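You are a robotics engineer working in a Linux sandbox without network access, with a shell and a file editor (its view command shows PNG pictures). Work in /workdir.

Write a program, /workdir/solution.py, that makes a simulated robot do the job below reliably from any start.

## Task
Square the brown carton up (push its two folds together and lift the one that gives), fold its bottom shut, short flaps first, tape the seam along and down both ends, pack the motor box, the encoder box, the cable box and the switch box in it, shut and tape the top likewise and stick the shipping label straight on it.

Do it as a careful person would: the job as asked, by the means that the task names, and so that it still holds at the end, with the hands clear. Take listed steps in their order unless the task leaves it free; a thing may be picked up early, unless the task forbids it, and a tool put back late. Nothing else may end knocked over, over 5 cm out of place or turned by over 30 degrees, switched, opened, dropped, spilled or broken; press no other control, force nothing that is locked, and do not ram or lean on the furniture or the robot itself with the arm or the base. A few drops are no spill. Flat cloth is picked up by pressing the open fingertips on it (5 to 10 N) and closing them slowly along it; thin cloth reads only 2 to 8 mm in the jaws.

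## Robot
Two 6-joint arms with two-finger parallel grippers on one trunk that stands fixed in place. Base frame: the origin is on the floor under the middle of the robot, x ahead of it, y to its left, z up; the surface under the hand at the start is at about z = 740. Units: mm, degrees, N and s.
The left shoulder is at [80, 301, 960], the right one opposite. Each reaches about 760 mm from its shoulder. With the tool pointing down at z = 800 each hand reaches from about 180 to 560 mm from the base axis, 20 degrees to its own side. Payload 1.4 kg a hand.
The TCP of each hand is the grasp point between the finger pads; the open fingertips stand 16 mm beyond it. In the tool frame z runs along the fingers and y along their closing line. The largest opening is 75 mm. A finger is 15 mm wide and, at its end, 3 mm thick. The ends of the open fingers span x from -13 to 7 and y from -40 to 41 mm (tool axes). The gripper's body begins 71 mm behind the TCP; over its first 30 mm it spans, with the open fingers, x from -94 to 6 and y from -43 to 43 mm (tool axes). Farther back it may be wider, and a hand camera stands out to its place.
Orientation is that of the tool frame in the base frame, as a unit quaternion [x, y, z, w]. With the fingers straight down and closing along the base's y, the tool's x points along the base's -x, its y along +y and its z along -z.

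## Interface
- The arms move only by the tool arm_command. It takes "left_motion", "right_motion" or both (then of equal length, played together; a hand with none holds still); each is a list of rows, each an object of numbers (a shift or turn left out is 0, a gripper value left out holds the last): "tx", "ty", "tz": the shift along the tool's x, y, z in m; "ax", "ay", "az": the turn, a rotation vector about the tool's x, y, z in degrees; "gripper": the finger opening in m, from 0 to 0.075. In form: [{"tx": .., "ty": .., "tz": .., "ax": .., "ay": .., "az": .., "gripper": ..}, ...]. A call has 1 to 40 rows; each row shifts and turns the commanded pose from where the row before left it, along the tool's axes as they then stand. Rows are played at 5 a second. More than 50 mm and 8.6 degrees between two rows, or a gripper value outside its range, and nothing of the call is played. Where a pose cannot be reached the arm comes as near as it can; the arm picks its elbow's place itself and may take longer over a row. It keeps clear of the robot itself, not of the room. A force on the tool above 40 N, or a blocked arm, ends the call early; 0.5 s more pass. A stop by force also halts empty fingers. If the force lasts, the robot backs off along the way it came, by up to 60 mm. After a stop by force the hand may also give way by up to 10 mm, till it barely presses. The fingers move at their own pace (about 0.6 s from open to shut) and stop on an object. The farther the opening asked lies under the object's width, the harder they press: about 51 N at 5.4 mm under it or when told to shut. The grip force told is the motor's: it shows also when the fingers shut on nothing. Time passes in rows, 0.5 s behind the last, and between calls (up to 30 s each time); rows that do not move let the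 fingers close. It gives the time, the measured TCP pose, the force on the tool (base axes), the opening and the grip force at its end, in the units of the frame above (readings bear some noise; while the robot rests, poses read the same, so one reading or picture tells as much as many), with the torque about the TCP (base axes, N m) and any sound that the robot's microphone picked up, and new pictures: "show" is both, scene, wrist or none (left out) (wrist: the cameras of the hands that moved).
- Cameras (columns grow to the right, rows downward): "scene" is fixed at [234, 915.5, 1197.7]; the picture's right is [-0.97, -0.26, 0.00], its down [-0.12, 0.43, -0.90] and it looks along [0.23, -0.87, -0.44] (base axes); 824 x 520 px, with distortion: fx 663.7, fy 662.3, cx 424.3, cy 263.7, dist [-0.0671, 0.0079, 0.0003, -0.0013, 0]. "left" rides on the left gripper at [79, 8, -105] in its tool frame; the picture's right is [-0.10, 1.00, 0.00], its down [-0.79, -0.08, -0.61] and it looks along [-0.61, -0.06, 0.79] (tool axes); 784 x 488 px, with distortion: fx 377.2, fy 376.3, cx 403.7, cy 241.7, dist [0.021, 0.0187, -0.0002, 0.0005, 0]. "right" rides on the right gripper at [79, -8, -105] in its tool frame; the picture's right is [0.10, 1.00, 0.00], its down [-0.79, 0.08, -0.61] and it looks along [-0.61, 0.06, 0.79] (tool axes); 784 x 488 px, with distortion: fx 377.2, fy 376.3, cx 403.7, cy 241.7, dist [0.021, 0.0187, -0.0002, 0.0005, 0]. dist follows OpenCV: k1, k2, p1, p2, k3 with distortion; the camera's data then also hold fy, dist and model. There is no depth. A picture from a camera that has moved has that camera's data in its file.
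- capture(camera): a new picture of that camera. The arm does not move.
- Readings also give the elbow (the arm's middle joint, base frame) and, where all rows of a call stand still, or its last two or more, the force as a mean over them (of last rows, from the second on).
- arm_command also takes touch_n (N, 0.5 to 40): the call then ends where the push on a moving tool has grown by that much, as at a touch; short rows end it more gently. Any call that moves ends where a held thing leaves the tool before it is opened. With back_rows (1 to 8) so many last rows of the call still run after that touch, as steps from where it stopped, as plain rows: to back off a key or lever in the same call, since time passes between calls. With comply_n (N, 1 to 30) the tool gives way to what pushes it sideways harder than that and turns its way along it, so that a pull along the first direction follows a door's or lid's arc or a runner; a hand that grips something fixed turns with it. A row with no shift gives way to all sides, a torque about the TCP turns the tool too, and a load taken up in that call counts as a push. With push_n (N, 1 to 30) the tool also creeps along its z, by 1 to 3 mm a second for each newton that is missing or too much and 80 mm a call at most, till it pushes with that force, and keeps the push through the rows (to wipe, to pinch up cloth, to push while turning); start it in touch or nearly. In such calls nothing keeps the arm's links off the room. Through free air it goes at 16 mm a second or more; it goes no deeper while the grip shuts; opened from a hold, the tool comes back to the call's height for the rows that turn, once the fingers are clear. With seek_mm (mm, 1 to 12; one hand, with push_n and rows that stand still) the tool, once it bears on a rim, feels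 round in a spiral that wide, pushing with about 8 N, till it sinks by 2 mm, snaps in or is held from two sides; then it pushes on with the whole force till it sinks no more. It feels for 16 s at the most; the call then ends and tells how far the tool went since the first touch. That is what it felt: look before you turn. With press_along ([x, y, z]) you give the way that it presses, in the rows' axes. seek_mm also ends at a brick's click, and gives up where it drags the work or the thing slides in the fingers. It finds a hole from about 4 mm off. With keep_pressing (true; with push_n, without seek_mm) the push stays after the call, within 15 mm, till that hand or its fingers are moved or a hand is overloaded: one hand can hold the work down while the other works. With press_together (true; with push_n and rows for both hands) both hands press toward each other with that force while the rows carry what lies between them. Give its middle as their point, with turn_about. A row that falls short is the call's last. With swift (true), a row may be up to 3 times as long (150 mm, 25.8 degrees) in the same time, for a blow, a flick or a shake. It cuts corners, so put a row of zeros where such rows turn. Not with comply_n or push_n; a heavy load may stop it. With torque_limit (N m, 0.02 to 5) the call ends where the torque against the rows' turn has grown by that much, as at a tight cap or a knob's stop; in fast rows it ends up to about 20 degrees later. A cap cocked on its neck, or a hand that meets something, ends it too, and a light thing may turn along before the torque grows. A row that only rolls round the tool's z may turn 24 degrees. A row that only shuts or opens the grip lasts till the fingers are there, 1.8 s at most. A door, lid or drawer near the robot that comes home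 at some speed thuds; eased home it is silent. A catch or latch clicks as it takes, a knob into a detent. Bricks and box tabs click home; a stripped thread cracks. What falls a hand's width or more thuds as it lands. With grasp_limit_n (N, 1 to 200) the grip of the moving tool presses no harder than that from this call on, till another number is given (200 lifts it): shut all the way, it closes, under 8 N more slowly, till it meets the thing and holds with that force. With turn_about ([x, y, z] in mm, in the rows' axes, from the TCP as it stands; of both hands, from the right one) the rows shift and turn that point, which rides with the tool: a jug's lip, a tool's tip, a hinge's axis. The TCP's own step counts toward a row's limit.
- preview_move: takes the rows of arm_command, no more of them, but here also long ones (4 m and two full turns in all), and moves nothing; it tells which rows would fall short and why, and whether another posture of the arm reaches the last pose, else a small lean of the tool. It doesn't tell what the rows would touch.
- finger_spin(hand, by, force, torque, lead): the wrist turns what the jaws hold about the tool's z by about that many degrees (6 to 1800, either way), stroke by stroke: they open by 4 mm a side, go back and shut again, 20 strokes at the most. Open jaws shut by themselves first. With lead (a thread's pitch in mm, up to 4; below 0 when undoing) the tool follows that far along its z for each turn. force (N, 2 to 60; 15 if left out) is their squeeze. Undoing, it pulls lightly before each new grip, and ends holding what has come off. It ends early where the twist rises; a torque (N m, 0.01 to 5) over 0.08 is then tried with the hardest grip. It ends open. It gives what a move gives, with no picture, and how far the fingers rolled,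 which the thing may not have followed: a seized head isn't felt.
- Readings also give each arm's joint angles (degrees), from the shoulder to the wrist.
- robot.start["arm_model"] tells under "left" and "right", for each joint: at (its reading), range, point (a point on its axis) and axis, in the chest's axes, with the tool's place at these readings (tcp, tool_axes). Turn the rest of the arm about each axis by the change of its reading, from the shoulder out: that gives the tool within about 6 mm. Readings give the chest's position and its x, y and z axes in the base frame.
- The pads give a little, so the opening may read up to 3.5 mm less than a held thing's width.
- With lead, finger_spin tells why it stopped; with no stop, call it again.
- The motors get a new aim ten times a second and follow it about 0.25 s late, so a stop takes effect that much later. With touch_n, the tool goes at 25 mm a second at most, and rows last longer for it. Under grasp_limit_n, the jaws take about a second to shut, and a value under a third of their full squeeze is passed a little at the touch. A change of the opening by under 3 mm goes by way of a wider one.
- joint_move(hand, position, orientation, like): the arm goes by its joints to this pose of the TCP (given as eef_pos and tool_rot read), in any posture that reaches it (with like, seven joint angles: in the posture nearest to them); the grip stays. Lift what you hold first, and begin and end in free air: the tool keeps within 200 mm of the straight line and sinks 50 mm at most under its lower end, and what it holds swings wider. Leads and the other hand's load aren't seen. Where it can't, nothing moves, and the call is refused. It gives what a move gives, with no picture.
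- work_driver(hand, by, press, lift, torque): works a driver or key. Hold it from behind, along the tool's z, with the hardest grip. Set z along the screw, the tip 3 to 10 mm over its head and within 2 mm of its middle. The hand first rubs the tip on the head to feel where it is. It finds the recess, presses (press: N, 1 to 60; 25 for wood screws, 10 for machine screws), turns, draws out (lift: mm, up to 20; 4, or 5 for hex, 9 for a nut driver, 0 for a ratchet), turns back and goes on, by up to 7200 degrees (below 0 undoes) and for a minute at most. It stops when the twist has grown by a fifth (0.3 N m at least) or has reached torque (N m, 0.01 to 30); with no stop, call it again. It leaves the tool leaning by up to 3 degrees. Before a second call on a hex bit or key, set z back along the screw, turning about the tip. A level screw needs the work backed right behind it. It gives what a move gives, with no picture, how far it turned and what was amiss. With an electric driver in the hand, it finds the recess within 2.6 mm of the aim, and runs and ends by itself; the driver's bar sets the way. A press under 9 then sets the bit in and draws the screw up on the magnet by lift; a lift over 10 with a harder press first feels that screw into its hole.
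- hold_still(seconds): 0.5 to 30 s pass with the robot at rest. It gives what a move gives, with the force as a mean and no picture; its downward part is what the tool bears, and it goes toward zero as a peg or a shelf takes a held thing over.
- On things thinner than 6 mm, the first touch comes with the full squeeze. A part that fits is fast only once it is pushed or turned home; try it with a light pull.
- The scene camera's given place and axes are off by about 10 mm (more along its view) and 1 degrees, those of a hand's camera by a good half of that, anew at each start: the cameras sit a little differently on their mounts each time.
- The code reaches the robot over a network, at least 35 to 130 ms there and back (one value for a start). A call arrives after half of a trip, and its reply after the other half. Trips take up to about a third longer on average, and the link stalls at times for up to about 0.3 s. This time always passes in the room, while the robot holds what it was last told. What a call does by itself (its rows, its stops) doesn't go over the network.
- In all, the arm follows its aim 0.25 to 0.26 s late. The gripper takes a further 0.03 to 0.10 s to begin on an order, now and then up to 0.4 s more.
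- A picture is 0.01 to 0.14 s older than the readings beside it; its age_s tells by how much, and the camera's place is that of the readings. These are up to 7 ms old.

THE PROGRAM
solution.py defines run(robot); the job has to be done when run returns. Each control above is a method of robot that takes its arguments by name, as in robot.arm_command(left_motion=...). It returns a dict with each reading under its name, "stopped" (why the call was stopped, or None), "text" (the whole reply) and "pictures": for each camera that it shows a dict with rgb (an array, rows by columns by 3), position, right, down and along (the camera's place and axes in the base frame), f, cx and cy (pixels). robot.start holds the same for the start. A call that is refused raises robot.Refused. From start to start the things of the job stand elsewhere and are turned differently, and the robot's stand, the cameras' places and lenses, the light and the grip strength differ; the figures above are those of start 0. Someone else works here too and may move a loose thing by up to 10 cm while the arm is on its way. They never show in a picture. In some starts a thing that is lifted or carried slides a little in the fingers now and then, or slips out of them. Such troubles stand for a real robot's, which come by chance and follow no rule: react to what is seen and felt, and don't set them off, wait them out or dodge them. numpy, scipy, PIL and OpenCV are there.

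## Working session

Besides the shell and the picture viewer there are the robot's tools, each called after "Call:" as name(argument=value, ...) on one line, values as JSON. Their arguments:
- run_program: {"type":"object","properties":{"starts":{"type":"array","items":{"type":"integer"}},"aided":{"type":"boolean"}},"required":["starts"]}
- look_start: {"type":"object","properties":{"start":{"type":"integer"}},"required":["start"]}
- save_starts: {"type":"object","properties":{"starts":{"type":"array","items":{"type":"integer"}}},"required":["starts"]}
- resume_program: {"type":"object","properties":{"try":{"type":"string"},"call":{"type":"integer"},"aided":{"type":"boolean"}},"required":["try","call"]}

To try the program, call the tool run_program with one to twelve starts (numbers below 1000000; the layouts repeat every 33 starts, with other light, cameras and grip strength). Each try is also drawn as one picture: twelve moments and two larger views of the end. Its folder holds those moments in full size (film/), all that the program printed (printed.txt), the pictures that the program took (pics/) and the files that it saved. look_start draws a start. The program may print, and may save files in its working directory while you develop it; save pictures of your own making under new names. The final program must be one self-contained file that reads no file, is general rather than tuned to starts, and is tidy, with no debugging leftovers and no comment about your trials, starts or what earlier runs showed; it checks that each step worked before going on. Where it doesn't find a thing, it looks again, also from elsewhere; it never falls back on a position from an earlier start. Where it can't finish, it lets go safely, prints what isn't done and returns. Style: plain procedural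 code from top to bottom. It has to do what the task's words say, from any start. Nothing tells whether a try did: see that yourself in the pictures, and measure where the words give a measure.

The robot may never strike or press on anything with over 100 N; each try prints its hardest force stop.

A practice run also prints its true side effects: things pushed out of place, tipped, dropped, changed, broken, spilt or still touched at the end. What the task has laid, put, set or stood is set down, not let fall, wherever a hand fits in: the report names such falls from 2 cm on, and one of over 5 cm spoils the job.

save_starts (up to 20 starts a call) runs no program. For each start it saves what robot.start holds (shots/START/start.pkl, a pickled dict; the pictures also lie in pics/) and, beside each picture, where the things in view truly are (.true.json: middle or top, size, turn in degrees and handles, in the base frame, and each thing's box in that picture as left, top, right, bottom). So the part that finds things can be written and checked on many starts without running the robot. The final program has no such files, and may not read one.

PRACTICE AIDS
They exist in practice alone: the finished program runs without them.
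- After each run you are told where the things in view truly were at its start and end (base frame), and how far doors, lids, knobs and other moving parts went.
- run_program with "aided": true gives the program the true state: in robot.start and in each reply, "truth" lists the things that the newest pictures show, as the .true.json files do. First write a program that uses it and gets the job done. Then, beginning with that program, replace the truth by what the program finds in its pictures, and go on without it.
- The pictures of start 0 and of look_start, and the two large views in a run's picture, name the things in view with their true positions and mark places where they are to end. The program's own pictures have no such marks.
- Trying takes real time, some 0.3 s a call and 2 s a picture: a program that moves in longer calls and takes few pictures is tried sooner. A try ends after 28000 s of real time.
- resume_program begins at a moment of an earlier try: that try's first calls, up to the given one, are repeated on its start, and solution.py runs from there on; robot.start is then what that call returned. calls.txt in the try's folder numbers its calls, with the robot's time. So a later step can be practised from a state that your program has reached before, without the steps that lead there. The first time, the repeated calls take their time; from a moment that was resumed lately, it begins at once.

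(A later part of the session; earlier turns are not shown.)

View /tmp/a.png

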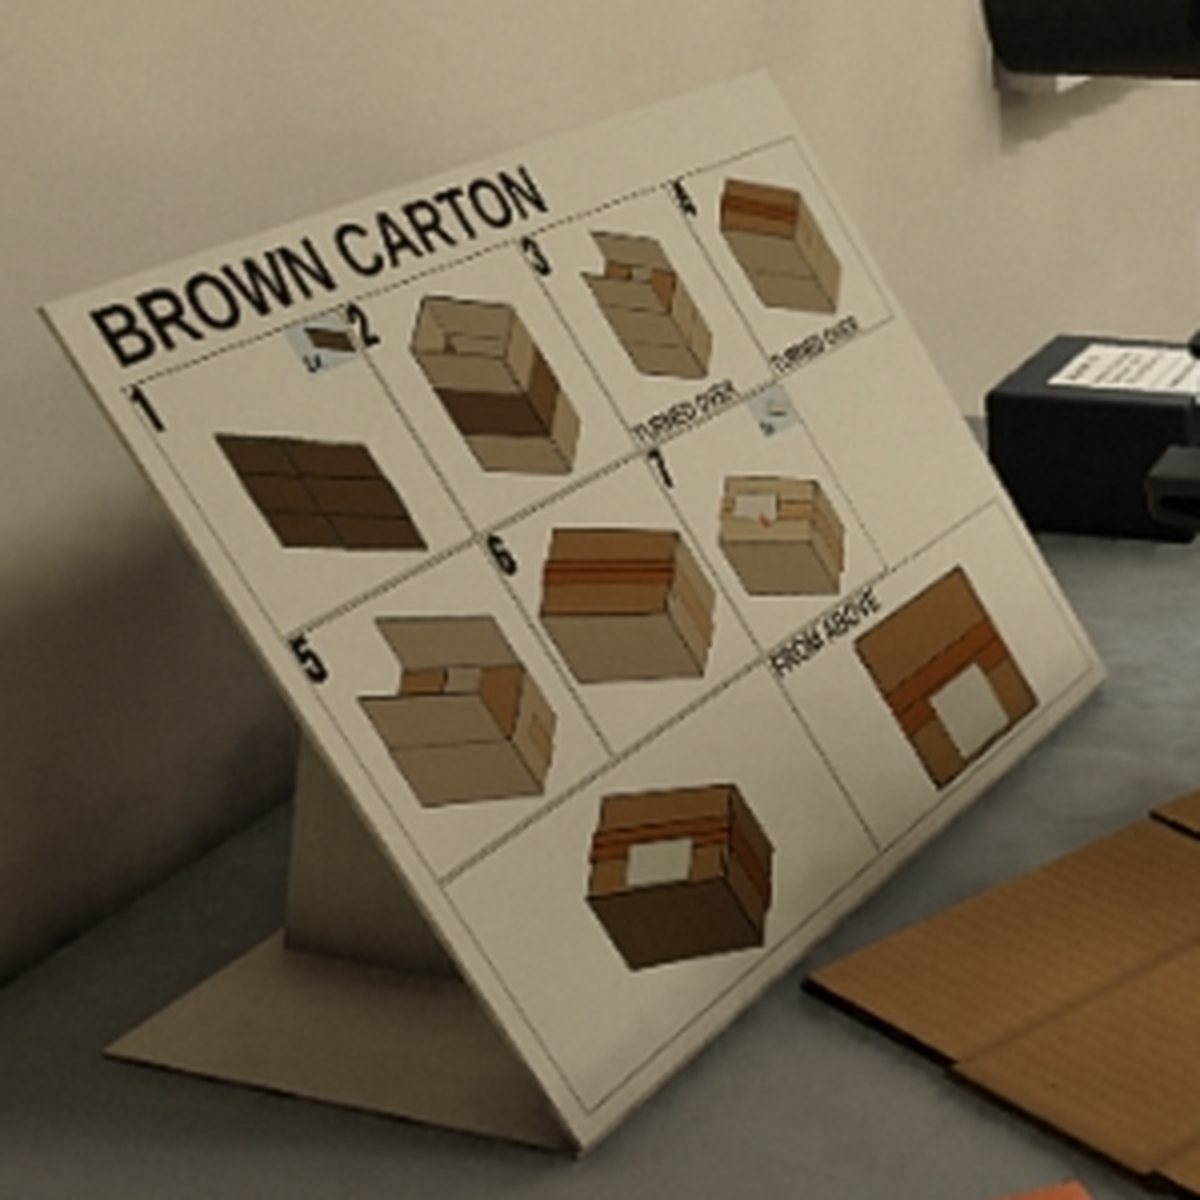

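```bash
cd /workdir; mkdir -p tools; cat > tools/montage.py <<'E'
import sys
from PIL import Image, ImageDraw
def montage(files,out,cols=3,w=None,labels=None):
    ims=[Image.open(f).convert('RGB') if isinstance(f,str) else f for f in files]
    if w: ims=[i.resize((w,int(i.height*w/i.width)),Image.LANCZOS) for i in ims]
    W=max(i.width for i in ims);H=max(i.height for i in ims)
    rows=(len(ims)+cols-1)//cols
    m=Image.new('RGB',(W*cols,H*rows))
    d=ImageDraw.Draw(m)
    for k,i in enumerate(ims):
        m.paste(i,((k%cols)*W,(k//cols)*H))
        t=labels[k] if labels else (files[k][-34:] if isinstance(files[k],str) else str(k))
        d.text(((k%cols)*W+3,(k//cols)*H+3),t,fill=(255,255,0))
    m.save(out)
if __name__=='__main__':
    montage(sys.argv[4:],sys.argv[1],int(sys.argv[2]),int(sys.argv[3]) or None)
E
python3 tools/montage.py /tmp/a.png 4 500 $(for i in $(seq 0 15); do echo shots/$i/pics/000_scene.png; done)
python3 tools/montage.py /tmp/b.png 4 500 $(for i in $(seq 16 32); do echo shots/$i/pics/000_scene.png; done)
python3 - <<'E'
import json,pickle
for i in range(33):
    T={}
    for c in ['scene','left','right']:
        for t in json.load(open(f'/workdir/shots/{i}/pics/000_{c}.true.json'))['things']: T[t['name']]=t
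    s=pickle.load(open(f'/workdir/shots/{i}/start.pkl','rb'))
    print(i,'chest',s['chest position'],'cam',s['pictures']['scene']['position'], 'L',s['left_eef_pos'],'R',s['right_eef_pos'])
    print('   ',' | '.join(f"{n}:{[int(x) for x in t.get('centre',t.get('top'))]} {[int(x) for x in t['size']]} {t['yaw']:.0f}" for n,t in T.items() if 'size' in t))
E
```

```text
0 chest [0.1, 0.0, 959.9] cam [ 234.   915.5 1197.7] L [347.4, 318.8, 958.7] R [271.6, -22.3, 958.5]
    brown carton:[479, 141, 742] [240, 101, 4] -117 | motor box:[312, 371, 760] [100, 55, 40] -100 | brown carton inside:[439, 161, 828] [228, 158] -117 | encoder box:[396, 385, 757] [75, 50, 35] -99 | cable box:[511, 357, 754] [85, 52, 28] -138 | switch box:[596, 461, 755] [70, 45, 30] -160 | shipping label:[706, -357, 815] [76, 114, 0] -86 | tennis ball:[454, 564, 777] [66, 66, 66] -91 | white dish:[454, 564, 751] [100, 100, 22] -91
1 chest [0.0, -0.2, 960.0] cam [   3.2 -826.5 1296.5] L [307.9, 544.3, 958.6] R [266.2, -63.1, 997.9]
    brown carton:[287, -39, 742] [240, 101, 4] -91 | motor box:[211, 176, 760] [100, 55, 40] 66 | brown carton inside:[243, -38, 828] [228, 158] -91 | encoder box:[404, 232, 757] [75, 50, 35] 84 | cable box:[517, 330, 754] [85, 52, 28] 125 | switch box:[523, 217, 755] [70, 45, 30] 58 | shipping label:[656, -417, 815] [76, 114, 0] -118 | tennis ball:[289, 427, 777] [66, 66, 66] -127 | white dish:[289, 427, 751] [100, 100, 22] -127
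2 chest [0.1, -0.1, 960.1] cam [ 248.1  976.7 1127.1] L [201.3, 521.3, 1013.4] R [271.4, -16.1, 957.8]
    brown carton:[448, 121, 742] [240, 101, 4] -105 | motor box:[361, 415, 760] [100, 55, 40] -143 | brown carton inside:[405, 132, 828] [228, 158] -105 | encoder box:[488, 348, 757] [75, 50, 35] -172 | cable box:[537, 467, 754] [85, 52, 28] 48 | switch box:[664, 4, 755] [70, 45, 30] 120 | shipping label:[697, -267, 815] [76, 114, 0] -120 | tennis ball:[371, 565, 777] [66, 66, 66] -117 | white dish:[371, 565, 751] [100, 100, 22] -117
3 chest [0.1, -0.2, 960.1] cam [  61.5 -867.5 1112.4] L [329.2, 219.3, 999.9] R [270.2, -46.2, 957.4]
    motor box:[420, 379, 760] [100, 55, 40] 95 | brown carton inside:[204, 48, 828] [228, 158] -68 | encoder box:[419, 265, 757] [75, 50, 35] -25 | cable box:[520, 133, 754] [85, 52, 28] -61 | switch box:[588, 311, 755] [70, 45, 30] -163 | shipping label:[641, -358, 815] [76, 114, 0] -79
4 chest [0.1, -0.0, 959.9] cam [ 166.5 -743.2 1256.8] L [245.4, 602.9, 957.9] R [270.8, -40.8, 979.2]
    brown carton:[430, 105, 742] [240, 101, 4] -90 | motor box:[492, 329, 760] [100, 55, 40] -51 | brown carton inside:[385, 105, 828] [228, 158] -90 | encoder box:[512, 459, 757] [75, 50, 35] -89 | cable box:[634, 184, 754] [85, 52, 28] -118 | switch box:[625, 440, 755] [70, 45, 30] 146 | shipping label:[625, -335, 815] [76, 114, 0] -90 | tennis ball:[360, 500, 777] [66, 66, 66] -90 | white dish:[360, 500, 751] [100, 100, 22] -90
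5 chest [0.1, 0.0, 959.9] cam [ -77.  -849.4 1120.3] L [329.6, 218.5, 957.5] R [320.4, -95.0, 957.6]
    brown carton:[403, -39, 742] [240, 101, 4] -89 | motor box:[368, 275, 760] [100, 55, 40] -101 | brown carton inside:[359, -40, 828] [228, 158] -89 | encoder box:[567, 377, 757] [75, 50, 35] -148 | cable box:[331, 159, 754] [85, 52, 28] 175 | switch box:[465, 256, 755] [70, 45, 30] 105 | shipping label:[674, -455, 815] [76, 114, 0] -65 | tennis ball:[409, 405, 777] [66, 66, 66] -94
6 chest [-0.1, -0.2, 960.1] cam [-269.1 -982.6 1105.3] L [221.4, 507.3, 985.4] R [268.6, -48.6, 957.3]
    brown carton:[500, 53, 742] [240, 101, 4] -94 | motor box:[495, 327, 760] [100, 55, 40] -90 | brown carton inside:[455, 57, 828] [228, 158] -94 | encoder box:[765, 400, 757] [75, 50, 35] 33 | cable box:[651, 413, 754] [85, 52, 28] -29 | switch box:[602, 273, 755] [70, 45, 30] 14 | shipping label:[795, -330, 815] [76, 114, 0] -52 | tennis ball:[494, 485, 777] [66, 66, 66] -101 | white dish:[494, 485, 751] [100, 100, 22] -101
7 chest [0.2, 0.1, 959.9] cam [ 137.  -793.9 1153.6] L [291.0, 265.9, 1016.3] R [271.7, -10.0, 957.3]
    brown carton:[303, 120, 742] [240, 101, 4] -71 | motor box:[347, 329, 760] [100, 55, 40] -115 | brown carton inside:[261, 106, 828] [228, 158] -71 | encoder box:[543, 27, 757] [75, 50, 35] 178 | cable box:[538, 203, 754] [85, 52, 28] -13 | switch box:[523, 314, 755] [70, 45, 30] -103 | shipping label:[580, -300, 815] [76, 114, 0] -120
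8 chest [0.1, 0.0, 959.8] cam [ 275.7 -899.3 1184.5] L [312.3, 241.2, 957.8] R [267.2, -56.2, 957.5]
    brown carton:[430, 55, 742] [240, 101, 4] -90 | motor box:[316, 315, 760] [100, 55, 40] 42 | brown carton inside:[385, 55, 828] [228, 158] -90 | encoder box:[464, 268, 757] [75, 50, 35] 155 | cable box:[639, 77, 754] [85, 52, 28] -105 | switch box:[702, 307, 755] [70, 45, 30] 176 | shipping label:[625, -385, 815] [76, 114, 0] -90 | tennis ball:[360, 450, 777] [66, 66, 66] -90 | white dish:[360, 450, 751] [100, 100, 22] -90
9 chest [0.1, 0.2, 959.9] cam [  44.7 -833.9 1156.1] L [305.1, 251.6, 958.3] R [273.5, -10.1, 957.9]
    brown carton:[374, 89, 742] [240, 101, 4] -96 | motor box:[288, 292, 760] [100, 55, 40] 92 | brown carton inside:[330, 94, 828] [228, 158] -96 | encoder box:[528, 293, 757] [75, 50, 35] 171 | cable box:[389, 352, 754] [85, 52, 28] 86 | switch box:[692, 279, 755] [70, 45, 30] 5 | shipping label:[726, -396, 815] [76, 114, 0] -63
10 chest [-0.0, -0.1, 960.1] cam [  27.5  966.8 1234.7] L [230.5, 320.9, 1015.9] R [271.7, 28.8, 957.7]
    brown carton:[375, 144, 742] [240, 101, 4] -92 | motor box:[336, 328, 760] [100, 55, 40] -4 | brown carton inside:[330, 145, 828] [228, 158] -92 | encoder box:[614, 541, 757] [75, 50, 35] 35 | cable box:[475, 400, 754] [85, 52, 28] 12 | switch box:[581, 364, 755] [70, 45, 30] 157 | shipping label:[669, -229, 815] [76, 114, 0] -118 | red tape gun:[399, -253, 769] [307, 125, 58] 13
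11 chest [0.0, 0.1, 959.9] cam [ -34.1  856.2 1206.7] L [255.2, 300.0, 957.6] R [273.3, 10.7, 957.9]
    brown carton:[430, 155, 742] [240, 101, 4] -90 | motor box:[372, 340, 760] [100, 55, 40] -24 | brown carton inside:[385, 155, 828] [228, 158] -90 | encoder box:[679, 442, 757] [75, 50, 35] -167 | cable box:[646, 346, 754] [85, 52, 28] -10 | switch box:[500, 509, 755] [70, 45, 30] -127 | shipping label:[625, -285, 815] [76, 114, 0] -90 | tennis ball:[360, 550, 777] [66, 66, 66] -90 | white dish:[360, 550, 751] [100, 100, 22] -90
12 chest [-0.0, -0.0, 960.0] cam [  69.9 -814.4 1229.3] L [327.8, 215.2, 959.1] R [272.1, -29.6, 958.3]
    brown carton:[392, 64, 742] [240, 101, 4] -90 | motor box:[233, 270, 760] [100, 55, 40] 118 | brown carton inside:[347, 64, 828] [228, 158] -90 | encoder box:[346, 307, 757] [75, 50, 35] -133 | cable box:[630, 293, 754] [85, 52, 28] -133 | switch box:[477, 247, 755] [70, 45, 30] -26 | shipping label:[593, -336, 815] [76, 114, 0] -89
13 chest [-0.1, 0.1, 959.9] cam [ -141.8 -1065.3  1391.5] L [251.8, 477.7, 1024.2] R [261.5, -76.4, 1005.8]
    brown carton:[480, 5, 742] [240, 101, 4] -90 | motor box:[383, 212, 760] [100, 55, 40] -75 | brown carton inside:[435, 5, 828] [228, 158] -90 | encoder box:[717, 323, 757] [75, 50, 35] 171 | cable box:[593, 239, 754] [85, 52, 28] 8 | switch box:[693, 21, 755] [70, 45, 30] 166 | shipping label:[675, -435, 815] [76, 114, 0] -90 | tennis ball:[410, 400, 777] [66, 66, 66] -90 | white dish:[410, 400, 751] [100, 100, 22] -90
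14 chest [0.1, -0.1, 959.9] cam [ 123.8 -744.3 1290.7] L [228.8, 497.2, 999.1] R [268.9, -47.0, 985.3]
    brown carton:[462, 21, 742] [240, 101, 4] -102 | motor box:[308, 253, 760] [100, 55, 40] 48 | brown carton inside:[419, 30, 828] [228, 158] -102 | encoder box:[468, 280, 757] [75, 50, 35] -88 | cable box:[578, 389, 754] [85, 52, 28] 76 | switch box:[552, 245, 755] [70, 45, 30] 76 | shipping label:[700, -355, 815] [76, 114, 0] -90 | tennis ball:[347, 439, 777] [66, 66, 66] -95 | white dish:[347, 439, 751] [100, 100, 22] -95
15 chest [0.1, -0.1, 960.0] cam [ 150.  -754.6 1261.2] L [300.2, 302.9, 958.3] R [272.9, -17.4, 957.1]
    brown carton:[417, 80, 742] [240, 101, 4] -96 | motor box:[267, 330, 760] [100, 55, 40] 105 | brown carton inside:[372, 84, 828] [228, 158] -96 | encoder box:[370, 295, 757] [75, 50, 35] 80 | cable box:[698, 312, 754] [85, 52, 28] -172 | switch box:[468, 389, 755] [70, 45, 30] 143 | shipping label:[689, -316, 815] [76, 114, 0] -117 | tennis ball:[281, 508, 777] [66, 66, 66] -83 | white dish:[281, 508, 751] [100, 100, 22] -83
16 chest [0.0, -0.1, 960.0] cam [  36.3 -774.8 1106.6] L [322.4, 281.9, 1014.8] R [271.4, -22.2, 957.7]
    brown carton:[426, 119, 742] [240, 101, 4] -84 | motor box:[394, 357, 760] [100, 55, 40] 22 | brown carton inside:[381, 114, 828] [228, 158] -84 | encoder box:[650, 477, 757] [75, 50, 35] 119 | cable box:[638, 320, 754] [85, 52, 28] -173 | switch box:[751, 454, 755] [70, 45, 30] -69 | shipping label:[661, -305, 815] [76, 114, 0] -95
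17 chest [0.0, 0.0, 959.9] cam [  66.8   34.5 1834. ] L [231.7, 493.2, 1011.2] R [321.6, -87.6, 958.3]
    brown carton:[270, 43, 742] [240, 101, 4] -78 | motor box:[288, 220, 760] [100, 55, 40] 5 | brown carton inside:[226, 34, 828] [228, 158] -78 | encoder box:[421, 314, 757] [75, 50, 35] -60 | cable box:[481, 41, 754] [85, 52, 28] -8 | switch box:[537, 201, 755] [70, 45, 30] 78 | shipping label:[546, -375, 815] [76, 114, 0] -71 | tennis ball:[279, 375, 777] [66, 66, 66] -99
18 chest [0.0, -0.1, 959.9] cam [ 147.6 -824.3 1078.2] L [297.5, 558.2, 959.7] R [269.0, -49.5, 959.1]
    brown carton:[361, -2, 742] [240, 101, 4] -60 | motor box:[443, 234, 760] [100, 55, 40] -151 | brown carton inside:[323, -24, 828] [228, 158] -60 | encoder box:[590, 137, 757] [75, 50, 35] 171 | cable box:[601, 227, 754] [85, 52, 28] -19 | switch box:[641, 449, 755] [70, 45, 30] -29 | shipping label:[660, -328, 815] [76, 114, 0] -120 | tennis ball:[461, 443, 777] [66, 66, 66] -79 | white dish:[461, 443, 751] [100, 100, 22] -79
19 chest [-0.1, 0.0, 960.1] cam [ 167.9 -821.8 1223.8] L [347.4, 191.8, 957.8] R [267.3, -63.8, 1010.5]
    brown carton:[358, 5, 742] [240, 101, 4] -90 | motor box:[221, 200, 760] [100, 55, 40] -45 | brown carton inside:[313, 5, 828] [228, 158] -90 | encoder box:[467, 249, 757] [75, 50, 35] 100 | cable box:[523, 363, 754] [85, 52, 28] -163 | switch box:[254, 326, 755] [70, 45, 30] -60 | shipping label:[628, -349, 815] [76, 114, 0] -78
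20 chest [0.1, -0.1, 960.1] cam [   74.1 -1154.1  1302.6] L [297.7, 557.9, 959.0] R [316.3, -105.0, 958.7]
    brown carton:[487, 9, 742] [240, 101, 4] -81 | motor box:[364, 247, 760] [100, 55, 40] 96 | brown carton inside:[443, 2, 828] [228, 158] -81 | encoder box:[668, 386, 757] [75, 50, 35] -119 | cable box:[640, 262, 754] [85, 52, 28] -174 | switch box:[460, 190, 755] [70, 45, 30] 19 | shipping label:[739, -400, 815] [76, 114, 0] -112 | tennis ball:[492, 500, 777] [66, 66, 66] -117 | white dish:[492, 500, 751] [100, 100, 22] -117
21 chest [0.0, 0.1, 960.1] cam [  38.2 -772.9 1062.1] L [246.2, 595.7, 958.8] R [270.2, -37.2, 996.3]
    brown carton:[467, 118, 742] [240, 101, 4] -90 | motor box:[305, 279, 760] [100, 55, 40] -170 | brown carton inside:[422, 118, 828] [228, 158] -90 | encoder box:[437, 309, 757] [75, 50, 35] -113 | cable box:[525, 335, 754] [85, 52, 28] -89 | switch box:[614, 353, 755] [70, 45, 30] -18 | shipping label:[629, -348, 815] [76, 114, 0] -78 | tennis ball:[375, 482, 777] [66, 66, 66] -88 | white dish:[375, 482, 751] [100, 100, 22] -88
22 chest [-0.1, -0.1, 960.0] cam [  172.8 -1165.9  1361.3] L [298.9, 556.9, 959.0] R [324.2, -80.4, 958.2]
    brown carton:[471, 25, 742] [240, 101, 4] -65 | motor box:[447, 255, 760] [100, 55, 40] 84 | brown carton inside:[430, 7, 828] [228, 158] -65 | encoder box:[636, 341, 757] [75, 50, 35] -117 | cable box:[677, 220, 754] [85, 52, 28] 157 | switch box:[574, 216, 755] [70, 45, 30] -78 | shipping label:[738, -399, 815] [76, 114, 0] -62 | tennis ball:[484, 468, 777] [66, 66, 66] -88 | white dish:[484, 468, 751] [100, 100, 22] -88
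23 chest [-0.1, -0.1, 960.0] cam [ 282.9  823.7 1123.8] L [306.9, 129.7, 1014.3] R [272.9, -450.6, 979.4]
    brown carton:[462, -75, 742] [240, 101, 4] -129 | motor box:[296, 283, 760] [100, 55, 40] -160 | brown carton inside:[427, -47, 828] [228, 158] -129 | encoder box:[436, 169, 757] [75, 50, 35] 157 | cable box:[413, 280, 754] [85, 52, 28] 124 | switch box:[576, 335, 755] [70, 45, 30] -81 | shipping label:[659, -389, 815] [76, 114, 0] -107 | red tape gun:[430, -420, 769] [307, 125, 58] 13
24 chest [-0.0, -0.2, 959.8] cam [-458.8  906.8 1363. ] L [312.1, 350.8, 958.9] R [270.8, 36.2, 960.3]
    brown carton:[414, 161, 742] [240, 101, 4] -119 | motor box:[212, 380, 760] [100, 55, 40] -150 | brown carton inside:[375, 183, 828] [228, 158] -119 | encoder box:[316, 383, 757] [75, 50, 35] -84 | cable box:[473, 391, 754] [85, 52, 28] -53 | switch box:[585, 413, 755] [70, 45, 30] 72 | shipping label:[627, -343, 815] [76, 114, 0] -68 | tennis ball:[237, 509, 777] [66, 66, 66] -81 | white dish:[237, 509, 751] [100, 100, 22] -81
25 chest [-0.0, -0.1, 960.0] cam [  88.7 -839.  1232.4] L [297.2, 261.4, 957.7] R [271.8, 13.9, 979.3]
    brown carton:[322, 116, 742] [240, 101, 4] -92 | motor box:[238, 343, 760] [100, 55, 40] 59 | brown carton inside:[277, 117, 828] [228, 158] -92 | encoder box:[538, 250, 757] [75, 50, 35] 150 | cable box:[634, 367, 754] [85, 52, 28] 22 | switch box:[368, 314, 755] [70, 45, 30] -167 | shipping label:[641, -307, 815] [76, 114, 0] -121
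26 chest [0.2, -0.2, 960.0] cam [   9.1 -778.4 1099.6] L [216.5, 506.6, 1017.7] R [266.9, -59.4, 957.6]
    brown carton:[368, 60, 742] [240, 101, 4] -84 | motor box:[414, 311, 760] [100, 55, 40] 4 | brown carton inside:[324, 56, 828] [228, 158] -84 | encoder box:[575, 245, 757] [75, 50, 35] -40 | cable box:[546, 373, 754] [85, 52, 28] -56 | switch box:[695, 242, 755] [70, 45, 30] -117 | shipping label:[677, -350, 815] [76, 114, 0] -103
27 chest [0.1, 0.2, 959.9] cam [  90.7  685.9 1244.2] L [298.4, 149.9, 1010.4] R [272.8, -447.6, 1000.8]
    brown carton:[345, 28, 742] [240, 101, 4] -86 | motor box:[329, 257, 760] [100, 55, 40] -110 | brown carton inside:[300, 25, 828] [228, 158] -86 | encoder box:[633, 169, 757] [75, 50, 35] 126 | cable box:[520, 209, 754] [85, 52, 28] -126 | switch box:[624, -67, 755] [70, 45, 30] 21 | shipping label:[638, -391, 815] [76, 114, 0] -111 | red tape gun:[404, -392, 769] [307, 125, 58] 5
28 chest [0.2, 0.0, 960.1] cam [  90.4 -923.8 1135.8] L [351.6, 184.2, 957.6] R [321.8, -87.5, 957.3]
    brown carton:[380, 5, 742] [240, 101, 4] -90 | motor box:[474, 350, 760] [100, 55, 40] -173 | brown carton inside:[335, 5, 828] [228, 158] -90 | encoder box:[229, 172, 757] [75, 50, 35] 162 | cable box:[588, 158, 754] [85, 52, 28] 125 | switch box:[333, 211, 755] [70, 45, 30] -59 | shipping label:[575, -435, 815] [76, 114, 0] -90
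29 chest [-0.0, 0.1, 960.2] cam [ 242.  -856.1 1278.7] L [328.2, 219.1, 999.8] R [316.9, -107.2, 957.9]
    brown carton:[374, -30, 742] [240, 101, 4] -94 | motor box:[341, 247, 760] [100, 55, 40] -79 | brown carton inside:[329, -27, 828] [228, 158] -94 | encoder box:[587, 318, 757] [75, 50, 35] 86 | cable box:[454, 167, 754] [85, 52, 28] -56 | switch box:[495, 345, 755] [70, 45, 30] 76 | shipping label:[561, -380, 815] [76, 114, 0] -84
30 chest [0.0, 0.0, 960.1] cam [  40.8 -799.  1131.8] L [342.8, 194.9, 957.8] R [313.4, -112.4, 957.8]
    brown carton:[481, 5, 742] [240, 101, 4] -101 | motor box:[317, 227, 760] [100, 55, 40] -75 | brown carton inside:[438, 14, 828] [228, 158] -101 | encoder box:[667, 184, 757] [75, 50, 35] -20 | cable box:[475, 273, 754] [85, 52, 28] 162 | switch box:[616, 336, 755] [70, 45, 30] -90 | shipping label:[703, -403, 815] [76, 114, 0] -102 | tennis ball:[355, 440, 777] [66, 66, 66] -124
31 chest [-0.1, -0.0, 959.9] cam [ 148.2 -921.1 1109. ] L [276.4, 574.7, 959.5] R [270.7, -42.0, 957.4]
    brown carton:[333, 46, 742] [240, 101, 4] -85 | motor box:[309, 309, 760] [100, 55, 40] -17 | brown carton inside:[288, 42, 828] [228, 158] -85 | encoder box:[419, 353, 757] [75, 50, 35] 113 | cable box:[486, 250, 754] [85, 52, 28] 90 | switch box:[541, 119, 755] [70, 45, 30] -48 | shipping label:[584, -429, 815] [76, 114, 0] -58 | tennis ball:[299, 458, 777] [66, 66, 66] -90 | white dish:[299, 458, 751] [100, 100, 22] -90
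32 chest [0.0, 0.2, 960.1] cam [  25.6 -771.3 1143.4] L [282.1, 275.5, 1018.9] R [270.0, -31.7, 990.4]
    brown carton:[430, 105, 742] [240, 101, 4] -90 | motor box:[305, 281, 760] [100, 55, 40] 22 | brown carton inside:[385, 105, 828] [228, 158] -90 | encoder box:[636, 195, 757] [75, 50, 35] 38 | cable box:[482, 326, 754] [85, 52, 28] -70 | switch box:[610, 419, 755] [70, 45, 30] -69 | shipping label:[625, -335, 815] [76, 114, 0] -90 | tennis ball:[360, 500, 777] [66, 66, 66] -90
```

View /tmp/a.png

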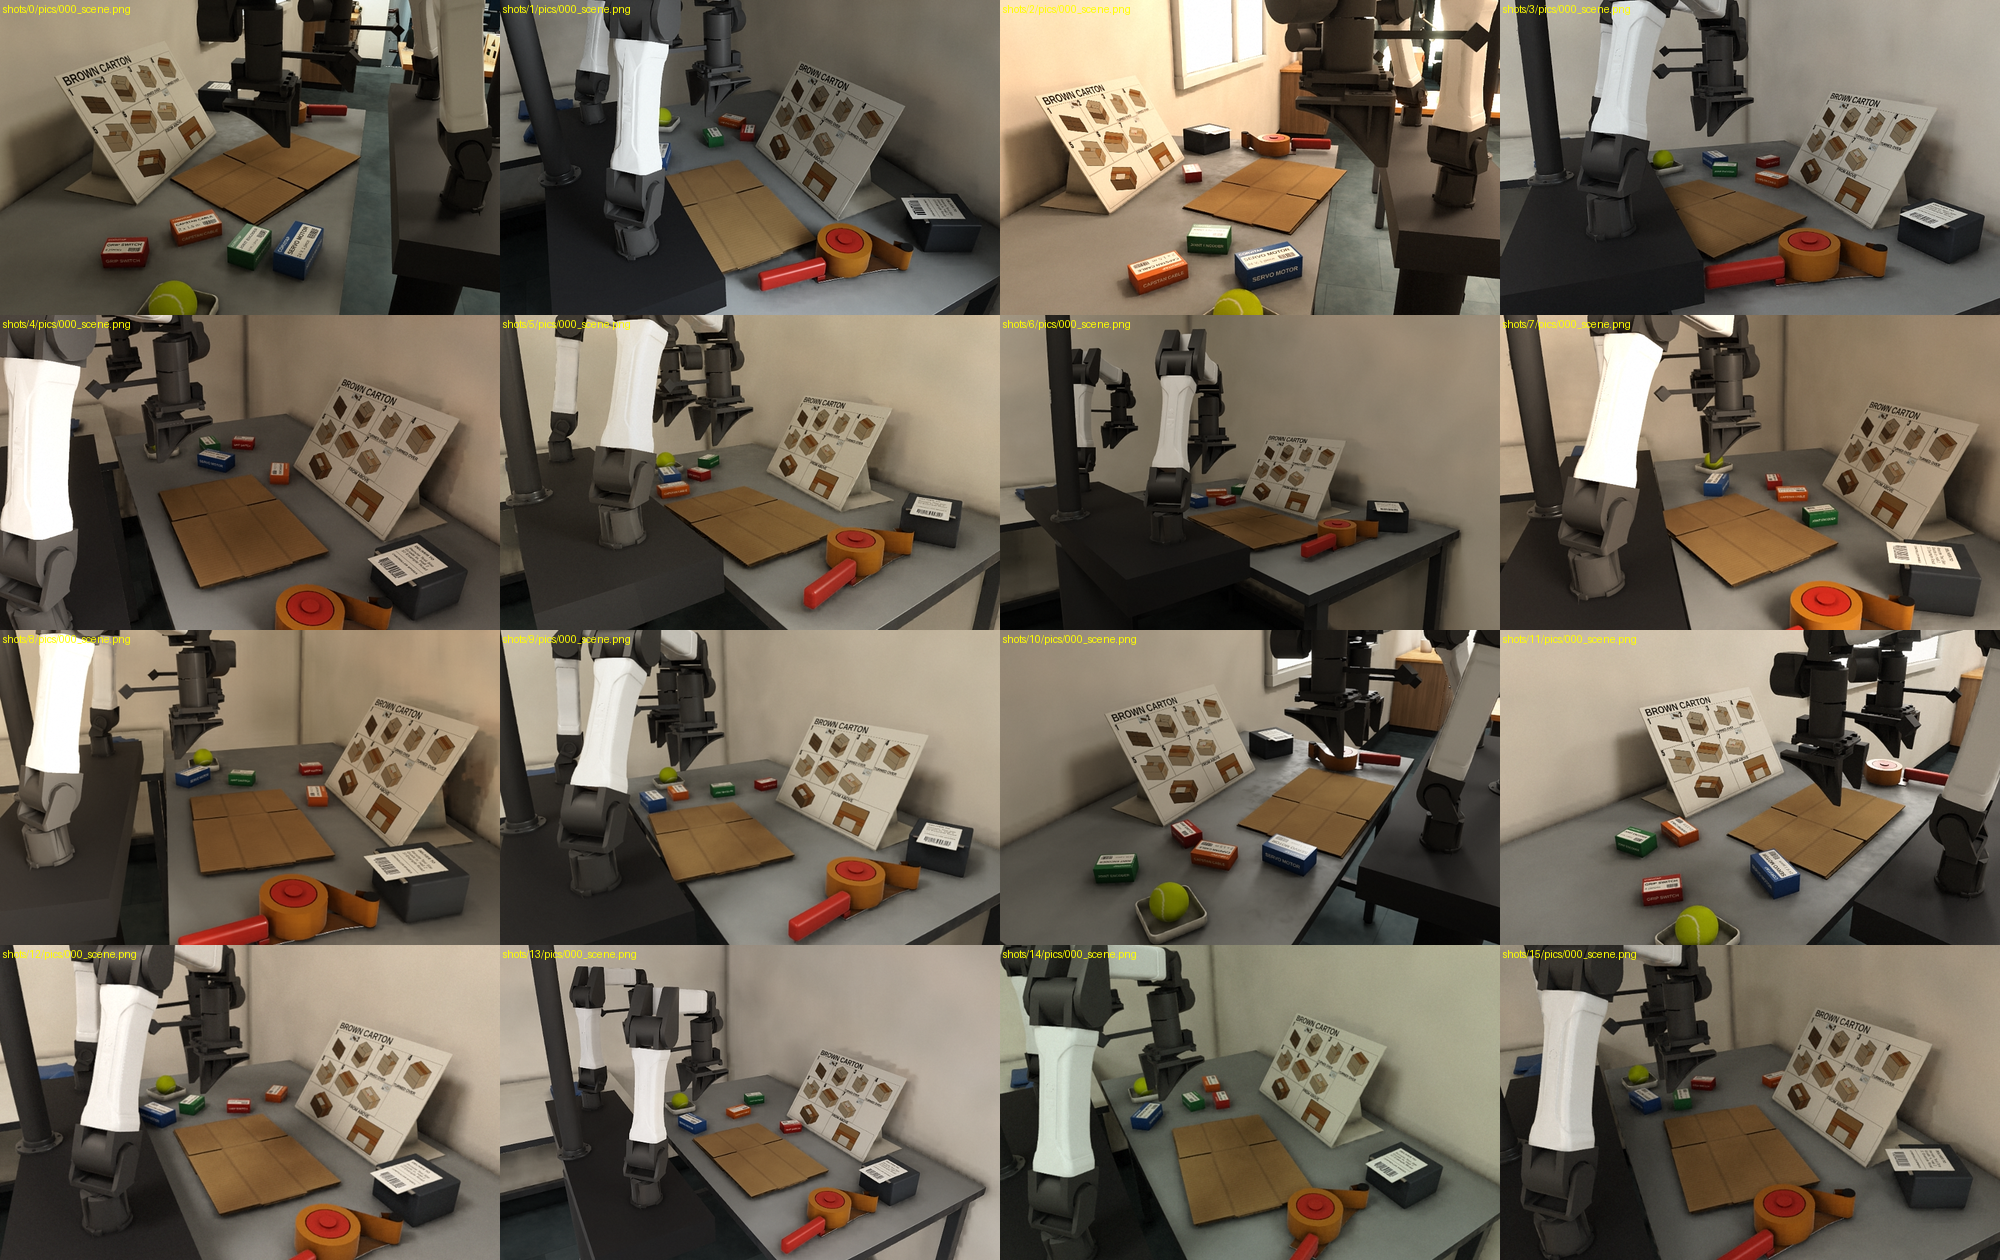

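View /tmp/b.png

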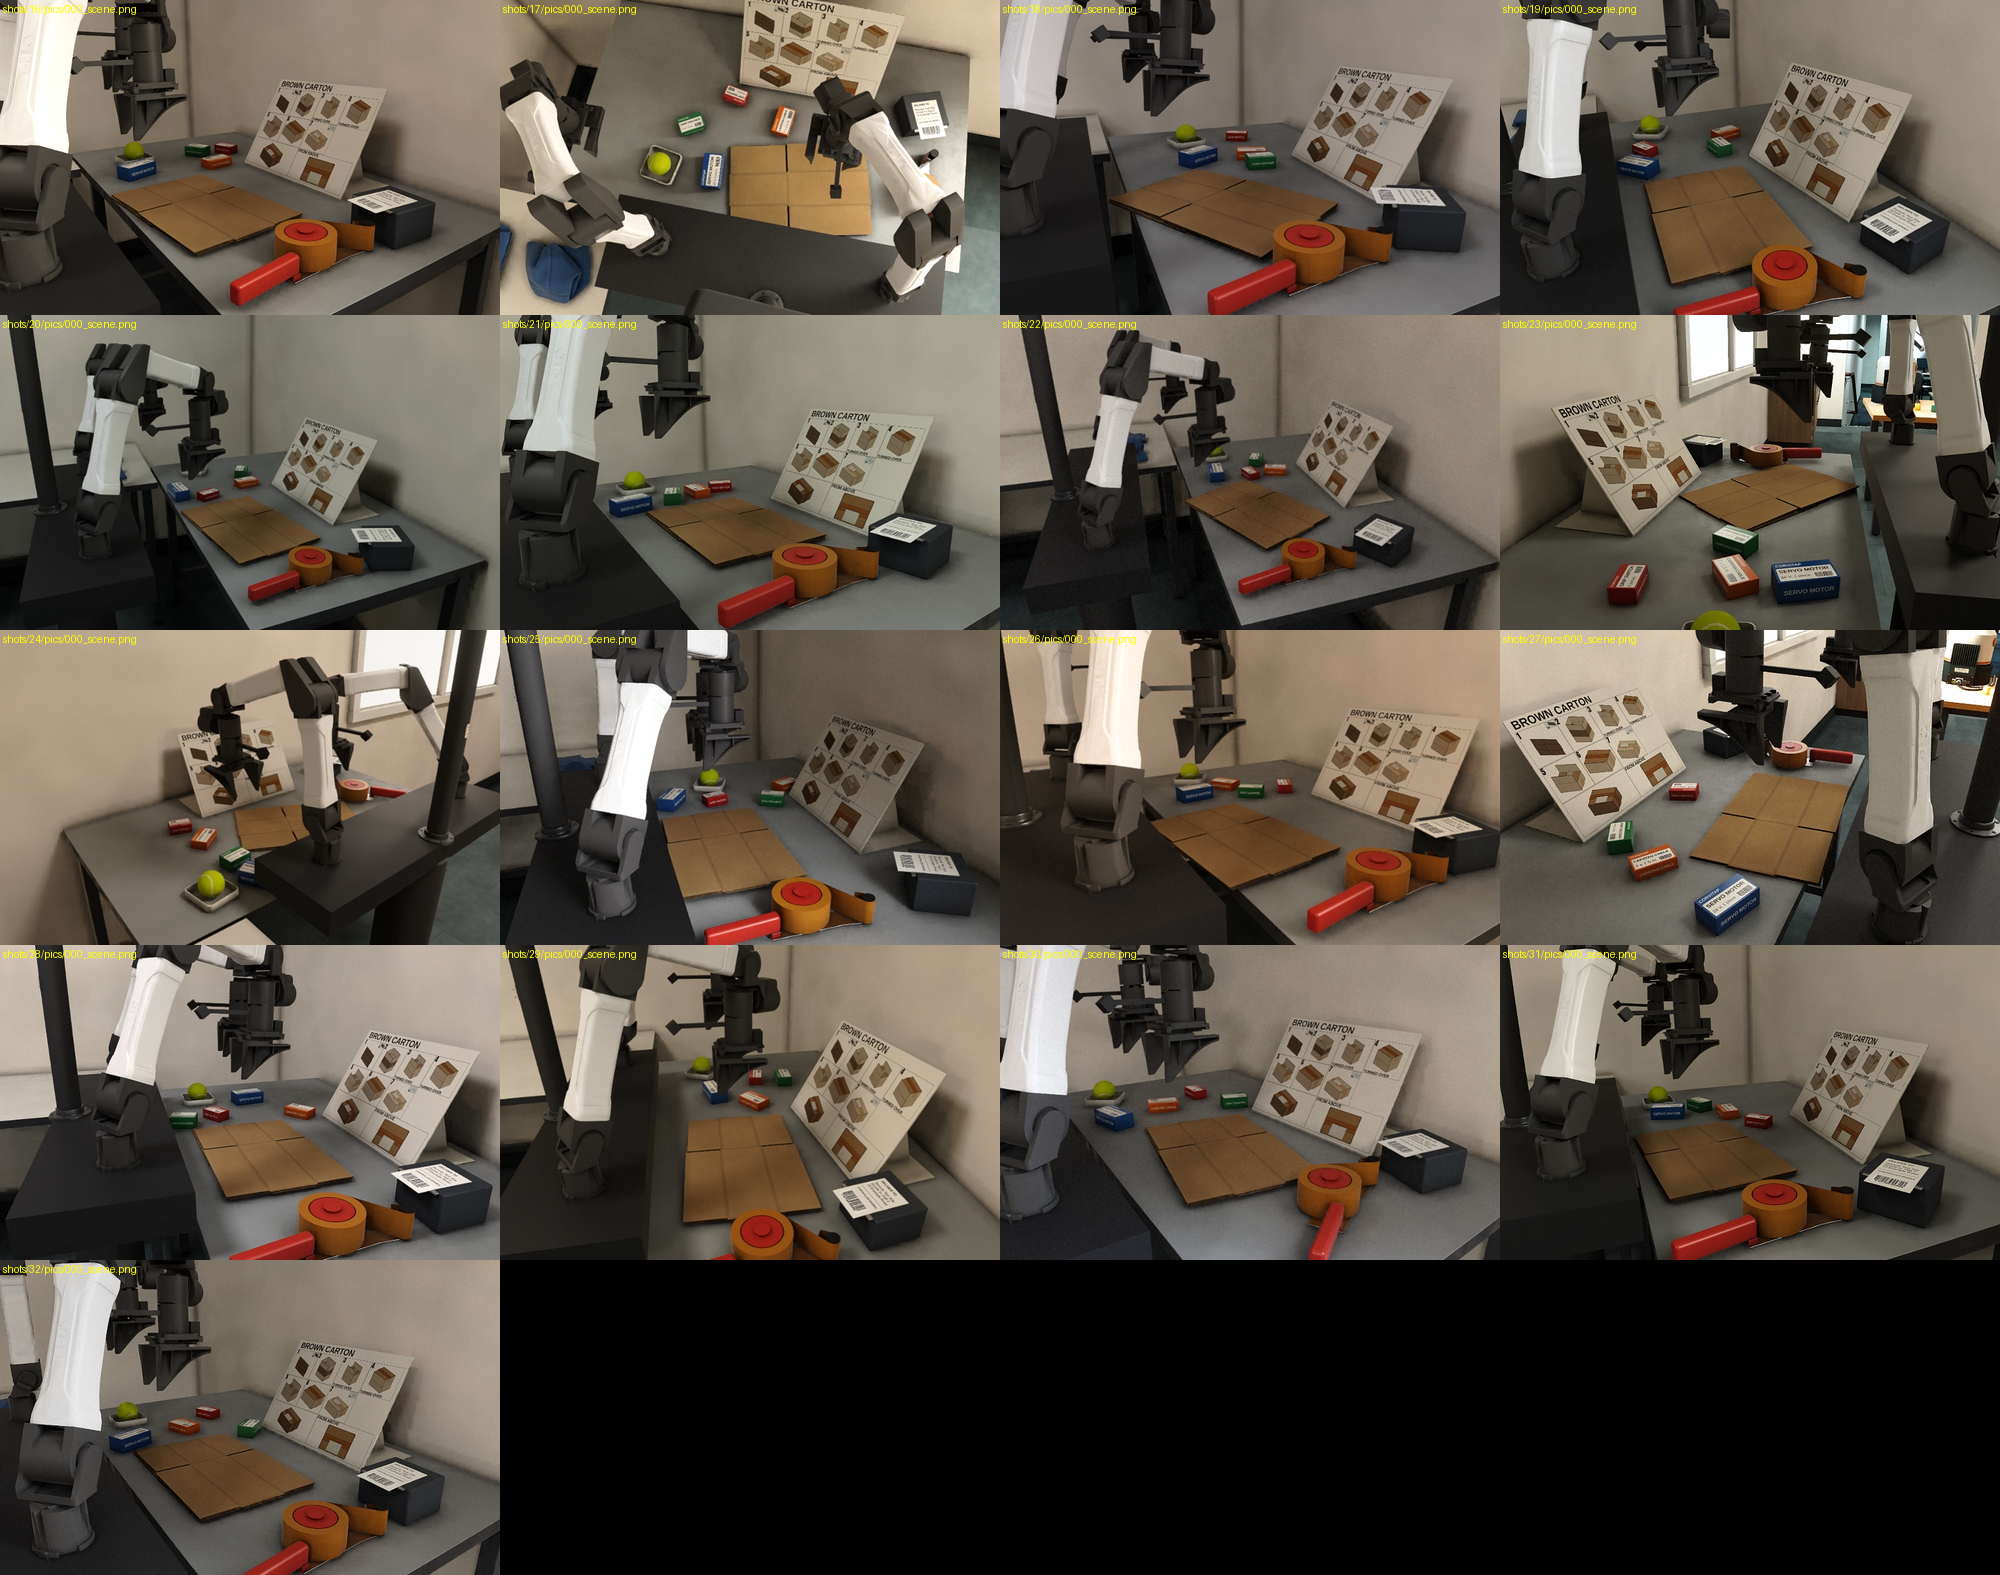

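```bash
cd /workdir; python3 - <<'E'
import json
seen=set()
for i in range(33):
    for c in ['scene','left','right']:
        for t in json.load(open(f'/workdir/shots/{i}/pics/000_{c}.true.json'))['things']:
            if t['name'] not in seen or ('gun' in t['name']):
                seen.add(t['name']); print(i,c,t)
from PIL import Image
import sys; sys.path.insert(0,'tools')
from montage import montage
ims=[]
for i,b in [(3,(330,300,824,520)),(19,(330,300,824,520)),(31,(250,300,744,520)),(16,(330,290,824,510)),(9,(330,280,824,500)),(21,(330,300,824,520))]:
    ims.append(Image.open(f'shots/{i}/pics/000_scene.png').crop(b).resize((988,440),Image.LANCZOS))
montage(ims,'/tmp/a.png',2)
E
python3 tools/montage.py /tmp/b.png 2 0 shots/23/pics/000_right.png shots/27/pics/000_right.png shots/10/pics/000_right.png shots/17/pics/000_scene.png
```

```text
0 scene {'name': 'brown carton', 'centre': [479.0, 141.0, 742.0], 'size': [240.0, 101.0, 4.0], 'yaw': -117.0, 'tilt': 0, 'foot_top_z': [740.0, 743.0], 'box': [316, 294, 461, 348]}
0 scene {'name': 'motor box', 'centre': [312.0, 371.0, 760.0], 'size': [100.0, 55.0, 40.0], 'yaw': -100.0, 'tilt': 0, 'foot_top_z': [740.0, 780.0], 'box': [449, 364, 534, 464]}
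0 scene {'name': 'brown carton inside', 'top': [439.0, 161.0, 828.0], 'size': [228.0, 158.0], 'yaw': -117.0}
0 scene {'name': 'encoder box', 'centre': [396.0, 385.0, 757.0], 'size': [75.0, 50.0, 35.0], 'yaw': -99.0, 'tilt': 0, 'foot_top_z': [740.0, 775.0], 'box': [374, 369, 448, 448]}
0 scene {'name': 'cable box', 'centre': [511.0, 357.0, 754.0], 'size': [85.0, 52.0, 28.0], 'yaw': -138.0, 'tilt': 0, 'foot_top_z': [740.0, 768.0], 'box': [279, 345, 366, 408]}
0 scene {'name': 'switch box', 'centre': [596.0, 461.0, 755.0], 'size': [70.0, 45.0, 30.0], 'yaw': -160.0, 'tilt': 0, 'foot_top_z': [740.0, 770.0], 'box': [166, 391, 247, 443]}
0 scene {'name': 'shipping label', 'centre': [706.0, -357.0, 815.0], 'size': [76.0, 114.0, 0.0], 'yaw': -86.0, 'tilt': 0, 'foot_top_z': [814.0, 816.0], 'box': [342, 136, 397, 150]}
0 scene {'name': 'brown carton right bottom flap', 'centre': [307.0, -2.0, 745.0], 'handles': [[288.0, 38.0, 744.0]], 'moves': 'turns', 'axis': [0.45, 0.89, -0.03], 'pivot': [345.0, -21.0, 745.0], 'now': -0.0, 'shut_open': [90.0, 0.0], 'box': [531, 264, 589, 302]}
0 scene {'name': 'brown carton back bottom flap', 'centre': [319.0, 31.0, 752.0], 'handles': [[270.0, 12.0, 752.0]], 'moves': 'turns', 'axis': [-0.45, -0.89, 0.0], 'pivot': [358.0, 12.0, 752.0], 'now': 0.0, 'shut_open': [90.0, 0.0], 'box': [459, 243, 595, 315]}
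0 scene {'name': 'brown carton back wall', 'centre': [403.0, -11.0, 752.0], 'moves': 'turns', 'axis': [-0.89, 0.45, 0.0], 'pivot': [349.0, -118.0, 750.0], 'now': 178.0, 'shut_open': [90.0, 0.0], 'box': [405, 225, 551, 294]}
0 scene {'name': 'brown carton left bottom flap', 'centre': [415.0, 213.0, 749.0], 'handles': [[371.0, 204.0, 750.0]], 'moves': 'turns', 'axis': [-0.45, -0.89, 0.03], 'pivot': [453.0, 193.0, 749.0], 'now': 0.0, 'shut_open': [90.0, 0.0], 'box': [368, 293, 502, 371]}
0 scene {'name': 'brown carton front bottom flap', 'centre': [395.0, 183.0, 742.0], 'handles': [[382.0, 233.0, 742.0]], 'moves': 'turns', 'axis': [0.45, 0.89, 0.0], 'pivot': [434.0, 163.0, 742.0], 'now': 0.0, 'shut_open': [90.0, 0.0], 'box': [370, 295, 534, 373]}
0 scene {'name': 'brown carton left wall', 'centre': [495.0, 172.0, 749.0], 'moves': 'turns', 'axis': [-0.89, 0.45, 0.0], 'pivot': [457.0, 96.0, 750.0], 'now': 2.0, 'shut_open': [90.0, 0.0], 'box': [318, 271, 454, 345]}
0 scene {'name': 'brown carton back top flap', 'centre': [487.0, -53.0, 752.0], 'handles': [[518.0, -69.0, 752.0]], 'moves': 'turns', 'axis': [0.45, 0.89, 0.0], 'pivot': [448.0, -34.0, 752.0], 'now': 0.0, 'shut_open': [90.0, 0.0], 'box': [367, 219, 499, 271]}
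0 scene {'name': 'tennis ball', 'centre': [454.0, 564.0, 777.0], 'size': [66.0, 66.0, 66.0], 'yaw': -91.0, 'tilt': 0, 'foot_top_z': [744.0, 810.0], 'box': [244, 463, 325, 538]}
0 scene {'name': 'white dish', 'centre': [454.0, 564.0, 751.0], 'size': [100.0, 100.0, 22.0], 'yaw': -91.0, 'tilt': 0, 'foot_top_z': [740.0, 762.0], 'box': [210, 467, 360, 538]}
1 scene {'name': 'brown carton left top flap', 'centre': [378.0, -5.0, 749.0], 'handles': [[412.0, -6.0, 749.0]], 'moves': 'turns', 'axis': [0.02, 1.0, -0.03], 'pivot': [335.0, -4.0, 749.0], 'now': 0.0, 'shut_open': [90.0, 0.0], 'box': [349, 264, 435, 319]}
1 scene {'name': 'brown carton front top flap', 'centre': [381.0, -40.0, 742.0], 'handles': [[416.0, -41.0, 742.0]], 'moves': 'turns', 'axis': [-0.02, -1.0, 0.0], 'pivot': [338.0, -40.0, 742.0], 'now': 0.0, 'shut_open': [90.0, 0.0], 'box': [389, 265, 434, 319]}
3 scene {'name': 'brown carton right wall', 'centre': [323.0, -125.0, 745.0], 'moves': 'turns', 'axis': [-0.93, -0.38, 0.0], 'pivot': [291.0, -46.0, 743.0], 'now': 2.0, 'shut_open': [90.0, 0.0], 'box': [411, 380, 465, 405]}
3 scene {'name': 'brown carton right top flap', 'centre': [406.0, -90.0, 745.0], 'handles': [[438.0, -77.0, 745.0]], 'moves': 'turns', 'axis': [0.38, -0.92, 0.03], 'pivot': [366.0, -107.0, 745.0], 'now': -0.0, 'shut_open': [90.0, 0.0], 'box': [464, 360, 505, 380]}
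4 scene {'name': 'blue shorts', 'centre': [26.0, 643.0, 766.0], 'corners': [[-19.0, 562.0, 749.0], [106.0, 577.0, 747.0], [82.0, 756.0, 752.0], [-52.0, 693.0, 746.0]], 'top_z': 823.0, 'own_corners': [[76.0, 628.0, 741.0], [-6.0, 598.0, 741.0], [-17.0, 655.0, 761.0], [-9.0, 674.0, 741.0]], 'lies_open': 0.28, 'neck': [-56.0, 623.0, 759.0], 'box': [115, 192, 122, 201]}
10 scene {'name': 'red tape gun', 'centre': [399.0, -253.0, 769.0], 'size': [307.0, 125.0, 58.0], 'yaw': 13.0, 'tilt': 0, 'foot_top_z': [740.0, 798.0], 'handles': [[312.0, -291.0, 769.0]], 'box': [507, 183, 661, 233]}
10 left {'name': 'red tape gun', 'centre': [399.0, -253.0, 769.0], 'size': [307.0, 125.0, 58.0], 'yaw': 13.0, 'tilt': 0, 'foot_top_z': [740.0, 798.0], 'handles': [[312.0, -291.0, 769.0]], 'box': [-10, 271, 86, 407]}
10 right {'name': 'red tape gun', 'centre': [399.0, -253.0, 769.0], 'size': [307.0, 125.0, 58.0], 'yaw': 13.0, 'tilt': 0, 'foot_top_z': [740.0, 798.0], 'handles': [[312.0, -291.0, 769.0]], 'box': [-10, 84, 192, 303]}
23 scene {'name': 'red tape gun', 'centre': [430.0, -420.0, 769.0], 'size': [307.0, 125.0, 58.0], 'yaw': 13.0, 'tilt': 0, 'foot_top_z': [740.0, 798.0], 'handles': [[342.0, -458.0, 769.0]], 'box': [379, 211, 530, 252]}
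23 left {'name': 'red tape gun', 'centre': [430.0, -420.0, 769.0], 'size': [307.0, 125.0, 58.0], 'yaw': 13.0, 'tilt': 0, 'foot_top_z': [740.0, 798.0], 'handles': [[342.0, -458.0, 769.0]], 'box': [-7, 250, 5, 334]}
23 right {'name': 'red tape gun', 'centre': [430.0, -420.0, 769.0], 'size': [307.0, 125.0, 58.0], 'yaw': 13.0, 'tilt': 0, 'foot_top_z': [740.0, 798.0], 'handles': [[342.0, -458.0, 769.0]], 'box': [375, 85, 490, 348]}
27 scene {'name': 'red tape gun', 'centre': [404.0, -392.0, 769.0], 'size': [307.0, 125.0, 58.0], 'yaw': 5.0, 'tilt': 0, 'foot_top_z': [740.0, 798.0], 'handles': [[312.0, -416.0, 769.0]], 'box': [435, 173, 582, 229]}
27 left {'name': 'red tape gun', 'centre': [404.0, -392.0, 769.0], 'size': [307.0, 125.0, 58.0], 'yaw': 5.0, 'tilt': 0, 'foot_top_z': [740.0, 798.0], 'handles': [[312.0, -416.0, 769.0]], 'box': [-6, 214, 19, 308]}
27 right {'name': 'red tape gun', 'centre': [404.0, -392.0, 769.0], 'size': [307.0, 125.0, 58.0], 'yaw': 5.0, 'tilt': 0, 'foot_top_z': [740.0, 798.0], 'handles': [[312.0, -416.0, 769.0]], 'box': [391, 37, 501, 317]}
```

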